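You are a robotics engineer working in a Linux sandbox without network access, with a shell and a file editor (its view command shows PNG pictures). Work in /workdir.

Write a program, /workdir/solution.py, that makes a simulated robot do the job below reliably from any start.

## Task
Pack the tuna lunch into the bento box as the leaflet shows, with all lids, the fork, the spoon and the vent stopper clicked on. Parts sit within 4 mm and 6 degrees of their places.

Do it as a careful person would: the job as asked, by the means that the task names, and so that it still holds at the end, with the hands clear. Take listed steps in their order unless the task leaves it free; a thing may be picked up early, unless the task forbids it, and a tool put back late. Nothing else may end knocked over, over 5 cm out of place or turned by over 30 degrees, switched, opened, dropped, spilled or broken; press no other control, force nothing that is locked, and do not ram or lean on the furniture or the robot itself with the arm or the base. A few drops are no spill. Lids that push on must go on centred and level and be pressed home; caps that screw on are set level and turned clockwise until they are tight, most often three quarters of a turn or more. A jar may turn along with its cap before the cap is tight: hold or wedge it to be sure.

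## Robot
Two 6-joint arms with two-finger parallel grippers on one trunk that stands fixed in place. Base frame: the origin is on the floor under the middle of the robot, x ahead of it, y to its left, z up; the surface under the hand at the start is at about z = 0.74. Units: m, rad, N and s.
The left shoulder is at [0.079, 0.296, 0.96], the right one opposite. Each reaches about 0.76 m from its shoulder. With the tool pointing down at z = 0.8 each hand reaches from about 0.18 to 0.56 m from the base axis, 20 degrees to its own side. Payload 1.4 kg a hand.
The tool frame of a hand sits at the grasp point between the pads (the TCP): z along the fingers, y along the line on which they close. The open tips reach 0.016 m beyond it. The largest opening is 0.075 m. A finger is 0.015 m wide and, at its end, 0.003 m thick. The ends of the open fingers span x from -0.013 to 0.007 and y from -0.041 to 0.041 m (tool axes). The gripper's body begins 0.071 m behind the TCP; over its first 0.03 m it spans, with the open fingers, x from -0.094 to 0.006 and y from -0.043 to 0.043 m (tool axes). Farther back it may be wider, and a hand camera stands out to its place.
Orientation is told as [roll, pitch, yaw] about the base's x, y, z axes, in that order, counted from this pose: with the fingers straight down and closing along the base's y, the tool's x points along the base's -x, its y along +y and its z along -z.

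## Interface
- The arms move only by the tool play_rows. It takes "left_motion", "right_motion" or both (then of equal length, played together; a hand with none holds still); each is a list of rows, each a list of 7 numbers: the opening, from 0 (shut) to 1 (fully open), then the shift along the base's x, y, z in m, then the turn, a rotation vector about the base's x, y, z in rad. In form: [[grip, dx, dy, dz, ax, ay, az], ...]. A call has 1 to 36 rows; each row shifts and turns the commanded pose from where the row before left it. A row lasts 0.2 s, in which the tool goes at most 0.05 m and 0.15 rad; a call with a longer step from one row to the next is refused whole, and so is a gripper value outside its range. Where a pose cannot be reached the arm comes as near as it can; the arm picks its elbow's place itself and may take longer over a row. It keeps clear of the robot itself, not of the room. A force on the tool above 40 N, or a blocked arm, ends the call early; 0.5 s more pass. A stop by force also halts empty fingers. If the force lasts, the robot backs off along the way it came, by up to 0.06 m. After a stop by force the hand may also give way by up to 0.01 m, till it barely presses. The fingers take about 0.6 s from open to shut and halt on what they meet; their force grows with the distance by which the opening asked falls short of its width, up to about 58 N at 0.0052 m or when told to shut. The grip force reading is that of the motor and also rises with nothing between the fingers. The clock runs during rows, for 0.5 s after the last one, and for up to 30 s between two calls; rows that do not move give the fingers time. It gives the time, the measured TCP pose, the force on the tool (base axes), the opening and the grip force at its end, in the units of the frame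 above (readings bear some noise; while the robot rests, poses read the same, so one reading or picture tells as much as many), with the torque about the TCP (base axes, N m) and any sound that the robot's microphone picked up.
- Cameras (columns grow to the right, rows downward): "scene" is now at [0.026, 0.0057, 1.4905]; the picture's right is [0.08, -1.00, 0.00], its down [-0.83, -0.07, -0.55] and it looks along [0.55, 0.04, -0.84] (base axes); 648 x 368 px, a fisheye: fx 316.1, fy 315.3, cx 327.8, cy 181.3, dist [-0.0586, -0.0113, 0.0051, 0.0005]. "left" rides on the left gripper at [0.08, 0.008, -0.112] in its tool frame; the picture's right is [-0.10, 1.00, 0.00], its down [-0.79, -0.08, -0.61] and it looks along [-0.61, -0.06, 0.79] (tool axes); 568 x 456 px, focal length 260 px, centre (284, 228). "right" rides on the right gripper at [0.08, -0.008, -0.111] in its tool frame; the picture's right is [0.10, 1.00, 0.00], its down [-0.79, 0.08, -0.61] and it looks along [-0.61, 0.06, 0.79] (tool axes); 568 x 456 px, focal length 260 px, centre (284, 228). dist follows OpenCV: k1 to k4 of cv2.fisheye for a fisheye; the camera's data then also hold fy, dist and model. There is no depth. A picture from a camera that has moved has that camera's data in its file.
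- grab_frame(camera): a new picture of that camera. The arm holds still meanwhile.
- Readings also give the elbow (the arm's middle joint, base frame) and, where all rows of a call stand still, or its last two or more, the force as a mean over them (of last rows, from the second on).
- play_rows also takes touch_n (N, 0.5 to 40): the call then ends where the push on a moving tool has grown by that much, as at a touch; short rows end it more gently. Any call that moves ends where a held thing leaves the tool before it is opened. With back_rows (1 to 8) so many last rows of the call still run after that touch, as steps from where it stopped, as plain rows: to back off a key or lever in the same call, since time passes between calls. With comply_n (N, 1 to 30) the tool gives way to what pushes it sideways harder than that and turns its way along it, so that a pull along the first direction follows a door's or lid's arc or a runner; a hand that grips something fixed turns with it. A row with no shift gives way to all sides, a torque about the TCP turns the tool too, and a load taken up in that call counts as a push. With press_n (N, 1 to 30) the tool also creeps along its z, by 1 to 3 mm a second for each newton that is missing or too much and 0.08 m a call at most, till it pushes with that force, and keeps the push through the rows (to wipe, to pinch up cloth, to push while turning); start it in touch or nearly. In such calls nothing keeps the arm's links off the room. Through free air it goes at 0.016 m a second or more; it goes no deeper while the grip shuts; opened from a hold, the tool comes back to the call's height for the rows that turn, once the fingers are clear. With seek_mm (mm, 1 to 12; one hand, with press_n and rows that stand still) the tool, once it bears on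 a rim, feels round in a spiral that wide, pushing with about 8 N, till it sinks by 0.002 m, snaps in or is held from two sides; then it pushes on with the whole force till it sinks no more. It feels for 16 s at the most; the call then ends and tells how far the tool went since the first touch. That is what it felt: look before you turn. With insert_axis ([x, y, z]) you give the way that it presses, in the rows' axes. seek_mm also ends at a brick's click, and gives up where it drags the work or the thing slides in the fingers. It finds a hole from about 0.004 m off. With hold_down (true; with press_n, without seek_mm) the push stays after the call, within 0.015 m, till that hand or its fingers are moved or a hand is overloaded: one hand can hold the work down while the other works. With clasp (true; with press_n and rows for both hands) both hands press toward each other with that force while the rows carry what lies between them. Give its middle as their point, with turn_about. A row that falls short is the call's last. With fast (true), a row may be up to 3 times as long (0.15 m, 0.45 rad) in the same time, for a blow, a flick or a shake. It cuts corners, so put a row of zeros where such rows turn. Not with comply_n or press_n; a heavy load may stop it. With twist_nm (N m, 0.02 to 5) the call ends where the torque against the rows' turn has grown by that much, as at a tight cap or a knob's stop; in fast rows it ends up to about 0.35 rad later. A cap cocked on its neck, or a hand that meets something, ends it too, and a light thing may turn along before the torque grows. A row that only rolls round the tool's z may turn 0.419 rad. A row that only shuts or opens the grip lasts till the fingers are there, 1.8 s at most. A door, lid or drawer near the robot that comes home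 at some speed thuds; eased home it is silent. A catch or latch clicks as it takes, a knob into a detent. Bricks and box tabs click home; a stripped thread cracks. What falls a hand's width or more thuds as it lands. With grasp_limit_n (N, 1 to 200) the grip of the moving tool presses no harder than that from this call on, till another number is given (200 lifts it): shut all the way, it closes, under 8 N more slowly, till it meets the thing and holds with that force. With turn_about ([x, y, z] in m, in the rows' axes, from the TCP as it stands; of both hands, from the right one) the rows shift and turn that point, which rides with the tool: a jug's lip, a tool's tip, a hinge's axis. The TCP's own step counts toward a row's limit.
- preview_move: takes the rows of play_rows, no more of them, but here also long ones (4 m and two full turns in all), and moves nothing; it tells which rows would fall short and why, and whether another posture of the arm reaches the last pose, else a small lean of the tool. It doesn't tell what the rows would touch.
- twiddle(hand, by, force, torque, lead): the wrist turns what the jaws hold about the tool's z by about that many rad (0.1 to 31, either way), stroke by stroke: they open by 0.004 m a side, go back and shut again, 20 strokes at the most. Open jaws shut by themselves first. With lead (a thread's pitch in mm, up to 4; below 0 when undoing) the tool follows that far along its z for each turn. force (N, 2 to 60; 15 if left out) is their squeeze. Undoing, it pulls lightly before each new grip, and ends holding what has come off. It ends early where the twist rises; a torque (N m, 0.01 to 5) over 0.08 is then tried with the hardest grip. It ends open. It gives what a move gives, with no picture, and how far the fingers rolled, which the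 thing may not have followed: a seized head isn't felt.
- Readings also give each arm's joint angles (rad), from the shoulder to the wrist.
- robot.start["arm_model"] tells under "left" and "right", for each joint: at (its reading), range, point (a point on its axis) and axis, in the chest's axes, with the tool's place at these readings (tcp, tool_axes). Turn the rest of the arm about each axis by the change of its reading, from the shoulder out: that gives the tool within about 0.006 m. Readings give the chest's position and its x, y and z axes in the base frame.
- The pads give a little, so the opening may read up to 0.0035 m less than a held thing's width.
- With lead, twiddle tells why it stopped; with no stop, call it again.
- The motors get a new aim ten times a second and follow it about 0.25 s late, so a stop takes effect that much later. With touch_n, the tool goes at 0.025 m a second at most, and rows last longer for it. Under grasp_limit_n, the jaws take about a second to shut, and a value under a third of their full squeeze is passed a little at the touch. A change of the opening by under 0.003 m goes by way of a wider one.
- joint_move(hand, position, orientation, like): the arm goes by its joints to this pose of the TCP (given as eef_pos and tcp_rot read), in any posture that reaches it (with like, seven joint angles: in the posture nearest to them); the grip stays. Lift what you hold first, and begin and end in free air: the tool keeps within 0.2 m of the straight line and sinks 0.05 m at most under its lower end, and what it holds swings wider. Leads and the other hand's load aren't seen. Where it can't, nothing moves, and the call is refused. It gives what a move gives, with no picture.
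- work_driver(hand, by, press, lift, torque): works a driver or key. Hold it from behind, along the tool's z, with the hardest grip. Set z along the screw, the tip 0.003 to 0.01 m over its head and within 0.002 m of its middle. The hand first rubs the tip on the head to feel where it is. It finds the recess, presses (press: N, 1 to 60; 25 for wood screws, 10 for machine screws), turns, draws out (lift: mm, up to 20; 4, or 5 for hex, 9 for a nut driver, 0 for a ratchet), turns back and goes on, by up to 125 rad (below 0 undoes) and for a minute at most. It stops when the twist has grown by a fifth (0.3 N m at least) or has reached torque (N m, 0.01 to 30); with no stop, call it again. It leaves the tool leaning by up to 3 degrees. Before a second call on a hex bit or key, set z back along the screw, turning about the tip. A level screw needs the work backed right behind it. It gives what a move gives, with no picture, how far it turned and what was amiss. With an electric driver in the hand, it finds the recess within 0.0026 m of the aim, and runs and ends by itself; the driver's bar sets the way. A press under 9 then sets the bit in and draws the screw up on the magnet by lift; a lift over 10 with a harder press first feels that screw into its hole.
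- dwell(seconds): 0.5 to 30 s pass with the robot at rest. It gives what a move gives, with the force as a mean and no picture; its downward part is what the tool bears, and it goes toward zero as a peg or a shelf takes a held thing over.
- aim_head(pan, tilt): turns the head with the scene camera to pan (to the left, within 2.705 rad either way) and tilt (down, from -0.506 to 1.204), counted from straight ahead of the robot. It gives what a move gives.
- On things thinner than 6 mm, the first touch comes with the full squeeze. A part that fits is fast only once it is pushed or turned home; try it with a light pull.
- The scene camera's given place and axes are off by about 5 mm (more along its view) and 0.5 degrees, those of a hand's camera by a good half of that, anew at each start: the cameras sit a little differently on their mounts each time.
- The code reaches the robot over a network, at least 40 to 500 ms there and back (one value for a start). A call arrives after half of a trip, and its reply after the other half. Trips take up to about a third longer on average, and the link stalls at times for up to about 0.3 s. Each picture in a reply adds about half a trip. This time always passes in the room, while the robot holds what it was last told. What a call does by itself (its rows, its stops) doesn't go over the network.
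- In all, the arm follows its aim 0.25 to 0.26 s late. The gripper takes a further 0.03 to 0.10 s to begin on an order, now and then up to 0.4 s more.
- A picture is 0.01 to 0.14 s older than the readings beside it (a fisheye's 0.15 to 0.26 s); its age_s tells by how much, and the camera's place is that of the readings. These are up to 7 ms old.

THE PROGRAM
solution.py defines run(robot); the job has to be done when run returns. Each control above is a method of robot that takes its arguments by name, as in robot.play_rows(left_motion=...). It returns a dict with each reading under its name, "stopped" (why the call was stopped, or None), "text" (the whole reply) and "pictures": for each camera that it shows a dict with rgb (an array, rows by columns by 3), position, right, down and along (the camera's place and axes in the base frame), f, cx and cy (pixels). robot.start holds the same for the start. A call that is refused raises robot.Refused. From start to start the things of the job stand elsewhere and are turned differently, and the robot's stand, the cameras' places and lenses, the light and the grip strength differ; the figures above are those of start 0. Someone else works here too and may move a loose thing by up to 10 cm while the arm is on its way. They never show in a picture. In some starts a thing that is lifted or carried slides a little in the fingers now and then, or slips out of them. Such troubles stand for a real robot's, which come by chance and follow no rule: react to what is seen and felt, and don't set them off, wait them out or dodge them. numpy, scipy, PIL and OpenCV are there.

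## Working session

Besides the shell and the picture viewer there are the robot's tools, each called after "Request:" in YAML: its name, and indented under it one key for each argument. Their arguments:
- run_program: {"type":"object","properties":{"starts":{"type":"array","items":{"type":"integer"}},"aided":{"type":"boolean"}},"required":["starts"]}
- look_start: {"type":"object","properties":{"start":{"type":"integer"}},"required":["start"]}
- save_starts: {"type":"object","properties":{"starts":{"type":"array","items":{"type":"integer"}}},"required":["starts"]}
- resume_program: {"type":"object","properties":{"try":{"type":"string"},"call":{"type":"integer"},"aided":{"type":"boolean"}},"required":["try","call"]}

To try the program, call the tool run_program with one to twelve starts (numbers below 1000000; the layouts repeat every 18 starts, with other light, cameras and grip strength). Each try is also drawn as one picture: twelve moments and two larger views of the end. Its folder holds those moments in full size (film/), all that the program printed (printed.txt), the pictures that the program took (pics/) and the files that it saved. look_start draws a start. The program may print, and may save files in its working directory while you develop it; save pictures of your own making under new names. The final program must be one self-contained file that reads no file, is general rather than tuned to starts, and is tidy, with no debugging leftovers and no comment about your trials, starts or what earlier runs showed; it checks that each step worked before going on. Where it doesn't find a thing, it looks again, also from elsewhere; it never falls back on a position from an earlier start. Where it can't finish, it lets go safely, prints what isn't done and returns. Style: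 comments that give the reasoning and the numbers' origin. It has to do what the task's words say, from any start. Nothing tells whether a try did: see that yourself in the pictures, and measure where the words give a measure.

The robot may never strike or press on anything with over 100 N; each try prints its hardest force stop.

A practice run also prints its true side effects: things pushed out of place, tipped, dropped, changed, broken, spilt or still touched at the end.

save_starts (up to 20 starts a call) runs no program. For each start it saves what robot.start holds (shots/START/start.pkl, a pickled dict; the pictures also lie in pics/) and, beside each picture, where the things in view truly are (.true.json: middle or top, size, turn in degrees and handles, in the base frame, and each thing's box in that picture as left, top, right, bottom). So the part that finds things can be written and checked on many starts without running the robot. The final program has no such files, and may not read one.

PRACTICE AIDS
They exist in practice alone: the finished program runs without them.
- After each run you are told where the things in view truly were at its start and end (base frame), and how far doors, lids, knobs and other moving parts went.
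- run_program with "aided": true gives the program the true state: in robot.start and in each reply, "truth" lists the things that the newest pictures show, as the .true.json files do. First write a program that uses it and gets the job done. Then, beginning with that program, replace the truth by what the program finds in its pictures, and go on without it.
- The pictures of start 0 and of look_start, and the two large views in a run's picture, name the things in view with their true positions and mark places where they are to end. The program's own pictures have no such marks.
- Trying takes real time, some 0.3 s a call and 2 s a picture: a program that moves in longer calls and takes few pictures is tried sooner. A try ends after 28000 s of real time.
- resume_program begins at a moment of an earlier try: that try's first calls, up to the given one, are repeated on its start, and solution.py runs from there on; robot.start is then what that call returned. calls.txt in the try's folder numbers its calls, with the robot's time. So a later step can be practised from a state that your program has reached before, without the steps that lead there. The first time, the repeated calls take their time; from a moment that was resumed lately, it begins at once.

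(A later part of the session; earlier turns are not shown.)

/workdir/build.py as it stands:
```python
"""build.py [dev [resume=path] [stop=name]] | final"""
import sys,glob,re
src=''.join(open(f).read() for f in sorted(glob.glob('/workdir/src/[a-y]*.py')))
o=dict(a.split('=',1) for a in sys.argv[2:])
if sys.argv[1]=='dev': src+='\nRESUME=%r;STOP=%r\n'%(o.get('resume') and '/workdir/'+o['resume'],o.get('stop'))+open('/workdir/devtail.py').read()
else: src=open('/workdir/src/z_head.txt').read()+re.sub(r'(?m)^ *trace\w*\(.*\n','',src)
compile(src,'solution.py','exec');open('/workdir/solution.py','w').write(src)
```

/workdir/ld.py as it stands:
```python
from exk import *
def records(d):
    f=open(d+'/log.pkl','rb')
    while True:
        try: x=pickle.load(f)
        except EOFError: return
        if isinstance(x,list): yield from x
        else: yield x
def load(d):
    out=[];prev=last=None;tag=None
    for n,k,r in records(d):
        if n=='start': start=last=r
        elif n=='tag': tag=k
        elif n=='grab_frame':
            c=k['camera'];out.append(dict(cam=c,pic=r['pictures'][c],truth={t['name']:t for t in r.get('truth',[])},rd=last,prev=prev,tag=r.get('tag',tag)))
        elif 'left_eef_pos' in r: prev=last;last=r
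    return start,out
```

Request:
run_program:
  starts: [3]
  aided: true

```text
start 3: the program ran to its end; ended at 254 s after 132 calls; force stops 0; side effects: none; picture: runs/008_start3/film.png
truly, at the start (base frame, m): bento box middle [0.431, 0.053, 0.771], turned -94.0 degrees; long divider middle [0.4, 0.294, 0.776], turned 2.0 degrees; short divider middle [0.537, 0.442, 0.776], turned -88.0 degrees; ice pack middle [0.641, -0.219, 0.748], turned 23.0 degrees; tuna salad tub middle [0.488, -0.152, 0.766], turned -91.0 degrees; cracker pack middle [0.555, -0.365, 0.772], turned -54.0 degrees; mayonnaise pot middle [0.304, -0.258, 0.77], turned -55.0 degrees; celery pot middle [0.363, -0.439, 0.76], turned -58.0 degrees; onion pot middle [0.464, -0.435, 0.76], turned 3.0 degrees; salad tub lid middle [0.5, -0.264, 0.755], turned -13.0 degrees; mayonnaise pot lid middle [0.251, 0.03, 0.745], turned 53.0 degrees; celery pot lid middle [0.299, -0.349, 0.755], turned -2.0 degrees; onion pot lid middle [0.306, -0.129, 0.755], turned -156.0 degrees; bento lid middle [0.378, 0.473, 0.767], turned -77.0 degrees; lunch fork middle [0.326, 0.243, 0.762], turned 2.0 degrees; lunch spoon middle [0.476, 0.248, 0.762], turned 2.0 degrees
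truly, at the end (base frame, m): bento box middle [0.444, 0.063, 0.771], turned -93.0 degrees; long divider middle [0.435, 0.063, 0.77], turned -93.0 degrees; short divider middle [0.537, 0.442, 0.776], turned -88.0 degrees; ice pack middle [0.641, -0.219, 0.748], turned 23.0 degrees; tuna salad tub middle [0.486, 0.123, 0.774], turned -89.0 degrees; cracker pack middle [0.555, -0.365, 0.772], turned -54.0 degrees; mayonnaise pot middle [0.304, -0.258, 0.77], turned -55.0 degrees; celery pot middle [0.363, -0.439, 0.76], turned -58.0 degrees; onion pot middle [0.464, -0.435, 0.76], turned 3.0 degrees; salad tub lid middle [0.486, 0.119, 0.787], turned 92.0 degrees; mayonnaise pot lid middle [0.251, 0.03, 0.745], turned 53.0 degrees; celery pot lid middle [0.299, -0.349, 0.755], turned -2.0 degrees; onion pot lid middle [0.306, -0.129, 0.755], turned -156.0 degrees; bento lid middle [0.378, 0.473, 0.767], turned -77.0 degrees; lunch fork middle [0.326, 0.243, 0.762], turned 2.0 degrees; lunch spoon middle [0.476, 0.248, 0.762], turned 2.0 degrees
short divider the fingers met something
short divider the fingers met something
short divider the fingers met something
ice pack the fingers met something
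ice pack the fingers met something
ice pack the fingers met something
```

```bash
cd /workdir; wc -l src/*.py devtail.py dev.py build.py; ls runs
```

```text
    93 src/a_geom.py
   134 src/b1_solid.py
   117 src/b2_parts.py
    61 src/c_kin.py
   232 src/d1_vision.py
   152 src/d2_search.py
   164 src/e_belief.py
   114 src/f_grasp.py
   209 src/g_plan.py
   149 src/h_arm.py
   169 src/i_eyes.py
   296 src/j_job.py
    45 devtail.py
    54 dev.py
     7 build.py
  1996 total
002_start3
003_start3
004_start13
004_start15
004_start3
005_start15
005_start3
006_start10
006_start4
006_start7
007_start9
008_start3
```

```bash
cd /workdir; cat src/h_arm.py src/j_job.py
```

```text
# ---------------------------------------------------------------- moving one arm

class Trouble(Exception):
    """A step didn't go as planned; the part in hand is secured and tried again."""


class Arm:
    """Leads one hand along true poses, making up for the soft joints' sag and friction."""

    FRICTION = np.array([0.1, 0.2, 0.15, 0.17, 0.2, 0.14]) * DEG  # about 0.6 of the lag seen on reversing
    STIFFNESS = np.array([75, 75, 75, 10, 10, 10])  # N m per rad, from pressing on the table
    # Out of the scene camera's sight of the table; the right hand keeps away from the wall.
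    PARKED = {"left": hand_pose((0.12, 0.58, 0.98), 1.35), "right": hand_pose((0.21, -0.41, 1.0), -0.75)}

    def __init__(self, robot, belief, hand):
        self.robot, self.belief, self.hand = robot, belief, hand
        self.kinematics = belief.kinematics[hand]
        self.command = tool_reading(robot.start, hand)
        self.bias, self.way = np.zeros(6), np.zeros(6)
        self.gap = self.opening = min(robot.start[hand + "_finger_gap"], WIDEST)
        self.held, self.held_gap, self.parked, self.clicks = None, 0.0, False, 0

    def tool(self):
        return self.belief.tool(self.hand)

    def _play(self, commands, rest=2, **options):
        """Send commanded poses as rows. Gives the reason if the robot stopped early."""
        grip, poses = self.opening / WIDEST, [self.command]
        for T in commands:
            before, step = poses[-1], difference(T, poses[-1])
            count = int(max(norm(step[:3]) / 0.045, norm(step[3:]) / 0.14)) + 1
            poses += [moved(before, step * (k + 1) / count) for k in range(count)]
        poses += [poses[-1]] * rest
        self.parked = False
        for first in range(0, len(poses) - 1, 36):
            part = poses[first:first + 37]
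            rows = [[grip, *map(float, difference(B, A))] for A, B in itertools.pairwise(part)]
            reply = self.robot.play_rows(**{self.hand + "_motion": rows}, **options)
            for hand in HANDS:
                self.belief.note_reading(hand, tool_reading(reply, hand))
            self.command, self.gap, self.force = part[-1], reply[self.hand + "_finger_gap"], np.array(reply[self.hand + "_contact_force"])
            self.clicks += "click" in reply["text"]
            trace_reply(self, reply)
            short = reply["stopped"] or ("fell short" in reply["text"] and "a pose was out of reach")
            if short:
                # The command then lies on the rows' line, as far along as the tool got.
                line = [moved(A, difference(B, A) * s) for A, B in itertools.pairwise(part) for s in np.arange(20) / 20]
                reading = tool_reading(reply, self.hand)
                self.command = min(line, key=lambda T: norm(difference(T, reading) * [1, 1, 1, 0.1, 0.1, 0.1]))
                return short
        return None

    def follow(self, tools, free=True, push=0.0, rest=2, **options):
        """Go through true tool poses. In free air the error left at the end is learned as bias.

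        `push` (N) adds a downward force at the fingertips by deflecting the joints just so.
        """
        arm, commands, q = self.kinematics, [], self.belief.q[self.hand]
        for T in tools:
            before, q = q, np.clip(arm.angles(self.belief.reading_for(self.hand, T))[0], arm.low + 0.01, arm.high - 0.01)
            self.way = np.clip(self.way + (q - before) / (0.15 * DEG), -1, 1)
            reached, axes, points = arm.chain(q)
            torques = -push * np.cross(axes, apply(reached, PAD) - points)[:, 2]
            command = q + self.bias + self.FRICTION * self.way + torques / self.STIFFNESS
            commands.append(arm.chain(np.clip(command, arm.low + 0.005, arm.high - 0.005))[0])
        stopped = self._play(commands, rest, **options)
        if free and not stopped:
            self.bias = np.clip(self.bias + 0.8 * (q - self.belief.q[self.hand]), -0.1, 0.1)
        if self.held and self.gap < self.held_gap - min(0.004, 0.6 * self.held_gap):
            raise Trouble("it slipped out of the fingers")
        return stopped

    def line(self, T, step=0.015, start=None):
        start = self.tool() if start is None else start
        way = difference(T, start)
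        count = int(max(norm(way[:3]) / step, norm(way[3:]) / (5 * step))) + 1
        return [moved(start, way * (k + 1) / count) for k in range(count)]

    def glide(self, T, step=0.015, **options):
        return self.follow(self.line(T, step), **options)

    def error(self, T):
        """How far the hand is from a pose; a degree counts as half a millimetre."""
        return norm(difference(T, self.tool()) * [1, 1, 0.4, 0.03, 0.03, 0.03])

    def settle(self, T, within=1.2 * MM, tries=3):
        for _ in range(tries):
            if self.error(T) > within:
                self.glide(T, rest=1)

    def lower(self, T, touch=8):
        """Move straight to T, stopping at a touch. Friction may feign one, so a stop is tried twice."""
        for _ in range(5):
            before = self.tool()
            if not self.glide(T, 0.005, free=False, touch_n=touch, rest=0):
                return True
            if norm((self.tool() - before)[:3, 3]) < 2 * MM:
                break
        return False

    def set_fingers(self, opening, force=None):
        self.opening = min(opening, WIDEST)
        self._play([self.command], 1, **({"grasp_limit_n": force} if force else {}))

    def bulk(self):
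        """Points that enclose the hand and what it holds, in the tool frame."""
        points = gripper(self.gap).hull
        if self.held:
            points = np.vstack([points, apply(self.belief.nominal[self.held], SHAPES[self.held].corners)])
        return points

    def _within_reach(self, T):
        """Draw a pose toward the shoulder until the arm gets there."""
        inward = unit(np.r_[self.kinematics.foot[:2] - T[:2, 3], 0])
        trials = np.array([shifted(T, inward * k * 0.004) for k in range(25)])
        return trials[np.argmax(self.belief.reach(self.hand, trials)[1] > 0.02)]

    def travel(self, T, floor, opening=None):
        """Rise till all that moves is above `floor`, swing round the shoulder, and come down to T."""
        arm, points = self.kinematics, self.bulk()
        self.opening = self.opening if opening is None else min(opening, WIDEST)

        def raised(P):
            P = shifted(P, UP * max(0, floor - apply(P, points)[:, 2].min()))
            for _ in range(12):
                P = shifted(P, [0.005, 0, 0.005]) if robot_clearance(apply(P, points)).min() < 0.008 else P
            return P

        start = self.tool()
        A, B = raised(start), raised(T)
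        (qa, qb), wrists = self.belief.reach(self.hand, np.array([A, B]))[0], [apply(P, -arm.tcp) - arm.foot for P in (A, B)]
        # The turn about the vertical goes the way that keeps the roll joint within its range.
        change = B[:3, :3] @ A[:3, :3].T
        about = np.arctan2(change[1, 0] - change[0, 1], change[0, 0] + change[1, 1])
        about += 2 * np.pi * np.round(((qb - qa) @ [1, 0, 0, 0, 0, -1] - about) / (2 * np.pi))
        tip = turn_vector(turn([0, 0, -about]) @ change)
        count = int(max(norm((B - A)[:3, 3]) / 0.03, abs(about) / 0.12, norm(tip) / 0.1, abs(qb[0] - qa[0]) / 0.08)) + 1
        path = self.line(A, 0.02) if norm((A - start)[:3, 3]) > 2 * MM else []
        for s in (np.arange(count) + 1) / count:
            R = turn([0, 0, s * about]) @ turn(s * tip) @ A[:3, :3]
            azimuth, out = qa[0] + s * (qb[0] - qa[0]), (1 - s) * norm(wrists[0][:2]) + s * norm(wrists[1][:2])
            p = arm.foot + out * np.array([np.cos(azimuth), np.sin(azimuth), 0]) + R @ arm.tcp
            path.append(raised(pose(R, (p[0], p[1], (1 - s) * A[2, 3] + s * B[2, 3]))))
        path += self.line(T, 0.015, B)
        stopped = self.follow([self._within_reach(P) for P in path[:-1]] + [T], rest=3)
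        if stopped:
            raise Trouble("the arm stopped on its way: " + stopped)


# ---------------------------------------------------------------- the job

class Job:
    def __init__(self, robot):
        self.robot, self.belief = robot, Belief(robot.start)
        self.arms = {hand: Arm(robot, self.belief, hand) for hand in HANDS}
        self.eyes = Eyes(robot, self.belief, self.arms)
        self.done, self.shunned = [], []

    # -------------------------------------------------------- getting about

    def floor(self, arm):
        """The height above which a hand and its load pass over everything."""
        belief = self.belief
        tops = [apply(belief.pose(n), SHAPES[n].corners)[:, 2].max() for n in belief.parent if n != arm.held]
        return max(tops + [TABLE + 0.062]) + 0.025

    def park(self, arm):
        if not arm.parked:
            arm.travel(Arm.PARKED[arm.hand], self.floor(arm), None if arm.held else 0.05)
            arm.parked = True

    def go(self, arm, T, opening=None):
        """Travel to a pose; the other arm makes way first, unless it is holding out a part."""
        for other in self.arms.values():
            if other is not arm and not other.held:
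                self.park(other)
        arm.travel(T, self.floor(arm), opening)

    def viewpoint(self, hand, point, distance, like, turn_by=0.0):
        """A reachable pose from which the hand's camera sees a point, turned about as the pose `like`."""
        mount = self.belief.mount[hand]
        ahead = apply(mount, unit(np.array([0, -0.3, 1])) * distance)  # clear of the fingers in the picture
        tools = np.array([hand_pose(point, yaw * DEG, lean * DEG) @ flat(*-ahead * scale)
                          for yaw in range(0, 360, 10) for lean in range(-20, 61, 10) for scale in (1, 1.2, 1.5)])
        farther = np.tile([0, 0.5, 1.2], len(tools) // 3)
        tools[:, 2, 3] += np.maximum(self.floor(self.arms[hand]) + 0.01 - tools[:, 2, 3], 0)
        hull = gripper(WIDEST).hull @ tools[:, :3, :3].transpose(0, 2, 1) + tools[:, None, :3, 3]
        angle = np.arccos(np.clip((np.einsum("nij,ij->n", tools[:, :3, :3], like[:3, :3]) - 1) / 2, -1, 1))
        room = self.belief.reach(hand, tools)[1]
        cost = np.abs(angle - turn_by) + farther + np.exp(-room / 0.1) + 0.8 * (1 + tools[:, 2, 2])
        cost[(room < 0.06) | (robot_clearance(hull).min(1) < 0.025)] = np.inf
        return tools[np.argmin(cost)] if np.isfinite(cost.min()) else None

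    def inspect(self, hand, name, like, turn_by=0.0):
        shape = SHAPES[name]
        T = self.viewpoint(hand, apply(self.belief.pose(name), shape.middle), 0.19 + 0.5 * shape.radius, like, turn_by)
        if T is None:
            return False
        self.go(self.arms[hand], T, WIDEST)
        return self.eyes.look(hand, name)

    def survey(self):
        for arm in self.arms.values():
            self.park(arm)
        self.eyes.search("scene")

    def locate(self, name):
        """Make sure that there is a guess of where a part lies: from the head, then from the hands."""
        if name not in self.belief.parent:
            self.survey()
        spots = [(x, y) for y in (0.45, 0.25, 0.62, 0.05, -0.15, -0.35) for x in (0.55, 0.3)]
        for x, y in spots if name in ("stopper", "lid", "spoon", "fork", *DIVIDERS) else spots[::-1]:
            if name not in self.belief.parent:
                hand = "left" if y > 0 else "right"
                T = self.viewpoint(hand, np.array([x, y, TABLE]), 0.3, hand_pose((0, 0, 0)))
                if T is not None:
                    self.go(self.arms[hand], T, WIDEST)
                    self.eyes.search(hand)
        if name not in self.belief.parent:
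            self.eyes.wrong[name].clear()
            raise Trouble("it is nowhere to be seen")

    def calibrate(self):
        """Each hand looks at the box from several sides. That tells the box's place and the arms' errors."""
        self.robot.aim_head(pan=0.0, tilt=1.05)
        self.locate("box")
        for hand in HANDS:
            arm = self.arms[hand]
            toward = self.belief.pose("box")[:2, 3] - arm.kinematics.foot[:2]
            for yaw in (0.0, -1.1, 1.1):
                seen = self.inspect(hand, "box", hand_pose((0, 0, 0), np.arctan2(toward[1], toward[0]) + yaw))
                trace("calibrate", hand, seen)
        if "box" not in self.eyes.sure:
            raise Trouble("the box can't be made out")

    # -------------------------------------------------------- one part

    def route(self, name):
        route = Route(self.belief, self.eyes.ground, name, self.shunned)
        legs = route.find()
        trace("route", name, route.cost, legs and [(l.hand, l.kind, round(np.arccos(-l.grasp[2, 2]) / DEG), (l.pose @ l.grasp)[:3, 3], round(l.opening * 1000), l.short) for l in legs])
        return legs

    def fetch(self, name):
        """Find a part, look at it closely and pick it up."""
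        belief, eyes = self.belief, self.eyes
        self.locate(name)
        if name not in eyes.sure:
            legs = self.route(name)
            hand = legs[0].hand if legs else "left" if belief.pose(name)[1, 3] > 0 else "right"
            like = legs[0].pose @ legs[0].grasp if legs else hand_pose((0, 0, 0))
            if not self.inspect(hand, name, like, 1.0 * (name in DIVIDERS)):
                if name in belief.parent and not self.inspect(hand, name, like, 0.6):
                    if name in belief.parent:
                        eyes.lose(name, wrong=True)
                if name not in eyes.sure:
                    raise Trouble("it isn't where it seemed to be")
        for _ in range(3):
            legs = self.route(name)
            if not legs:
                eyes.sure.discard(name)
                raise Trouble("no way was found to take it to its place")
            leg, planned = legs[0], belief.pose(name)
            arm, grasp = self.arms[leg.hand], inv(planned) @ leg.pose @ leg.grasp
            self.go(arm, self.before_grasp(name, planned @ grasp), leg.opening)
            if not eyes.look(leg.hand, name):
                eyes.lose(name)
                raise Trouble("it has gone from its place")
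            if norm(difference(belief.pose(name), planned) * [1, 1, 1, 0.05, 0.05, 0.05]) < 0.005:
                break
        tool = belief.pose(name) @ grasp
        self.shunned.append((leg.hand, tool, 0.7))
        arm.settle(self.before_grasp(name, tool), 1.5 * MM)
        if not arm.lower(tool) and norm((arm.tool() - tool)[:3, 3]) > 0.004:
            raise Trouble("the fingers met something")
        arm.settle(tool, 1.2 * MM, 2)
        self.take(arm, name)
        self.shunned.pop()

    def before_grasp(self, name, tool):
        """The pose from which the fingers slide down over a part: their tips 12 mm above its top."""
        way = unit(UP - tool[:3, 1] * tool[2, 1])
        top = (apply(self.belief.pose(name), SHAPES[name].corners) @ way).max()
        return shifted(tool, way * (top + 0.012 - (apply(tool, gripper(WIDEST).corners) @ way)[
            gripper(WIDEST).corners[:, 2] >= 0].min()))

    def take(self, arm, name):
        """Shut the fingers on a part. It comes to lie flat against them and midway between them."""
        belief, hold = self.belief, HOLDS[name]
        arm.set_fingers(0.0, hold.force)
        trace("gap", name, arm.gap, belief.relative(arm.hand, name)[0])
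        if not hold.width * MM - 0.004 < arm.gap < hold.width * MM + 0.003:
            self.eyes.sure.discard(name)
            raise Trouble("the fingers didn't close on it properly")
        T = inv(arm.tool()) @ belief.pose(name)
        across = T[1, :3] * [1, 1, 0]  # the closing line in the part's axes
        if turns_of(name) != ROUND:
            across = np.round(unit(across) * 0.7072)
        across, pad = T[:3, :3] @ unit(across), PAD * 0.5
        T = twist(np.r_[0, 0, 0, unit(np.cross(across, [0, 1, 0])) * np.arccos(min(across[1], 1))], pad) @ T
        T[1, 3] = 0
        axes = np.kron(np.eye(2), T[:3, :3].T)
        belief.put(name, SHAPES[name], T, axes @ spread([0.0012, 0.0004, 0.0012], [0.012, 0.03, 0.012]) @ axes.T, arm.hand)
        arm.held, arm.held_gap = name, arm.gap

    def let_go(self, arm, opening, parent=None, away=UP):
        name, belief = arm.held, self.belief
        arm.held = None
        if belief.parent[name] == arm.hand:
            belief.attach(name, parent)
            belief.loosen(name, leeway(name, 0.001, 0.02, 0.015))
        arm.set_fingers(opening)
        arm.glide(shifted(arm.tool(), away * 0.04), 0.01)

    def in_hand(self, arm):
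        return inv(arm.tool()) @ self.belief.pose(arm.held)

    def put_down(self, arm, leg):
        name = arm.held
        self.go(arm, shifted(leg.pose, UP * 0.015) @ inv(self.in_hand(arm)))
        self.belief.loosen(name, leeway(name, 0.001, 0.02, 0.01))
        self.eyes.look(arm.hand, name)
        arm.settle(shifted(leg.pose, UP * 0.012) @ inv(self.in_hand(arm)), 2 * MM, 1)
        arm.lower(shifted(leg.pose, -UP * 0.014) @ inv(self.in_hand(arm)), 4)
        self.let_go(arm, leg.opening)
        if tilt_of(leg.pose) > 3 * DEG:  # it has settled on its own
            self.eyes.sure.discard(name)
            self.eyes._start(name, flat(*leg.pose[:2, 3], leg.pose[2, 3]) @ stance(name))

    def hand_over(self, giver, leg, taking):
        name, taker, belief = giver.held, self.arms[taking.hand], self.belief
        self.go(giver, leg.pose @ inv(self.in_hand(giver)))
        back = flat(0, 0, -0.06)
        self.go(taker, belief.pose(name) @ taking.grasp @ back, taking.opening)
        belief.loosen(name, leeway(name, 0.001, 0.02, 0.01))
        self.eyes.look(taker.hand, name)
        taker.settle(belief.pose(name) @ taking.grasp @ back, 2 * MM)
        if not taker.lower(belief.pose(name) @ taking.grasp):
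            taker.glide(taker.tool() @ back)
            raise Trouble("the other hand couldn't get at it")
        taker.settle(belief.pose(name) @ taking.grasp, 1.5 * MM, 2)
        self.take(taker, name)
        self.let_go(giver, leg.opening, away=-giver.tool()[:3, 2])
        giver.glide(giver.tool() @ flat(0, 0, -0.03))
        self.park(giver)

    def seat(self, arm, leg):
        """Bring the held part over its seat, feel it in and press it home."""
        name, belief, eyes = arm.held, self.belief, self.eyes
        seat = SEATS[name]
        at = inv(belief.pose(seat.base)) @ leg.pose

        def tool_at(height, x=0.0, y=0.0, yaw=0.0):
            return belief.pose(seat.base) @ at @ flat(x, y, height, yaw) @ inv(self.in_hand(arm))

        def offset():
            return difference(inv(belief.pose(seat.base) @ at) @ belief.pose(name), np.eye(4))

        def aim(height):
            belief.loosen(name, leeway(name, 0.0007, 0.015, 0.005))
            belief.loosen("box", leeway("box", [0.0007, 0.0007, 0], 0, 0.003))
            seen = eyes.look(arm.hand, *[seat.base, name])
            arm.settle(tool_at(height), 0.8 * MM, 4)
            trace("aimed", seen, offset() * [1e3, 1e3, 1e3, 57, 57, 57])

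        rim = max(TABLE + SHAPES["box"].high[2] - leg.pose[2, 3], seat.entry)
        hover = (rim if name in DIVIDERS else seat.entry) + 0.006
        self.go(arm, tool_at(rim + 0.015))
        aim(max(hover, min(rim, hover + 0.02)))
        arm.glide(tool_at(hover))
        aim(hover)
        height, end = hover, leg.short
        for attempt in range(12):
            goal = max(height - (0.011 if height > seat.entry - 0.004 else 0.02), end - 0.003)
            arm.glide(tool_at(goal), 0.004, free=False)
            height = offset()[2]
            trace("down", goal * 1000, offset() * [1e3, 1e3, 1e3, 57, 57, 57], arm.force)
            if height < end + 0.002:
                break
            if height > goal + 0.0035:
                radius = 0.003 + 0.001 * (attempt % 4)
                angles = np.linspace(0, 4 * np.pi, 17)
                arm.follow([tool_at(height - 0.004, *(radius * np.sin(a / 4) ** 0.5 * np.array([np.cos(a), np.sin(a)])))
                            for a in angles[:-1]] + [tool_at(height - 0.005)], free=False)
                height = offset()[2]
                trace("wiggled", offset() * [1e3, 1e3, 1e3, 57, 57, 57], arm.force)
                if seat.clicks:
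                    break
        if seat.clicks:
            clicks = arm.clicks
            for push in (8, 16, 24, 32):
                if arm.clicks == clicks:
                    arm.follow([tool_at(0.0)], free=False, push=push, rest=3)
                    trace("pressed", push, arm.clicks - clicks, offset() * [1e3, 1e3, 1e3, 57, 57, 57], arm.force)
            arm.glide(arm.tool(), free=False)
        self.let_go(arm, leg.opening, seat.base)
        belief.loosen("box", leeway("box", [0.001, 0.001, 0], 0, 0.005))
        belief.loosen(name, leeway(name, [0.001, 0.001, 0.002 + leg.short], 0.02, 0.01))
        eyes.look(arm.hand, name)
        trace("seated", name, offset() * [1e3, 1e3, 1e3, 57, 57, 57])

    def pack(self, name):
        for _ in range(8):
            holder = next((arm for arm in self.arms.values() if arm.held), None)
            if not holder:
                self.fetch(name)
                continue
            legs = self.route(name)
            if not legs:
                raise Trouble("no way was found to go on")
            if legs[0].kind == SEAT:
                return self.seat(holder, legs[0])
            if legs[0].kind == PUT_DOWN:
                self.put_down(holder, legs[0])
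            else:
                self.hand_over(holder, legs[0], legs[1])
        raise Trouble("it went from hand to hand without getting to its place")

    def run(self):
        if "box" not in self.eyes.sure:
            self.calibrate()
        for name in SEATS:
            if name not in self.done:
                trace_checkpoint(self, name)
                for _ in range(3):
                    try:
                        self.pack(name)
                        break
                    except Trouble as trouble:
                        print(name, trouble)
                        trace("TROUBLE", name, str(trouble))
                        if any(arm.held for arm in self.arms.values()):
                            return
                        for arm in self.arms.values():
                            if arm.opening == 0:
                                arm.set_fingers(0.07)
                self.done.append(name)
        for arm in self.arms.values():
            self.park(arm)


def run(robot):
    Job(robot).run()
```

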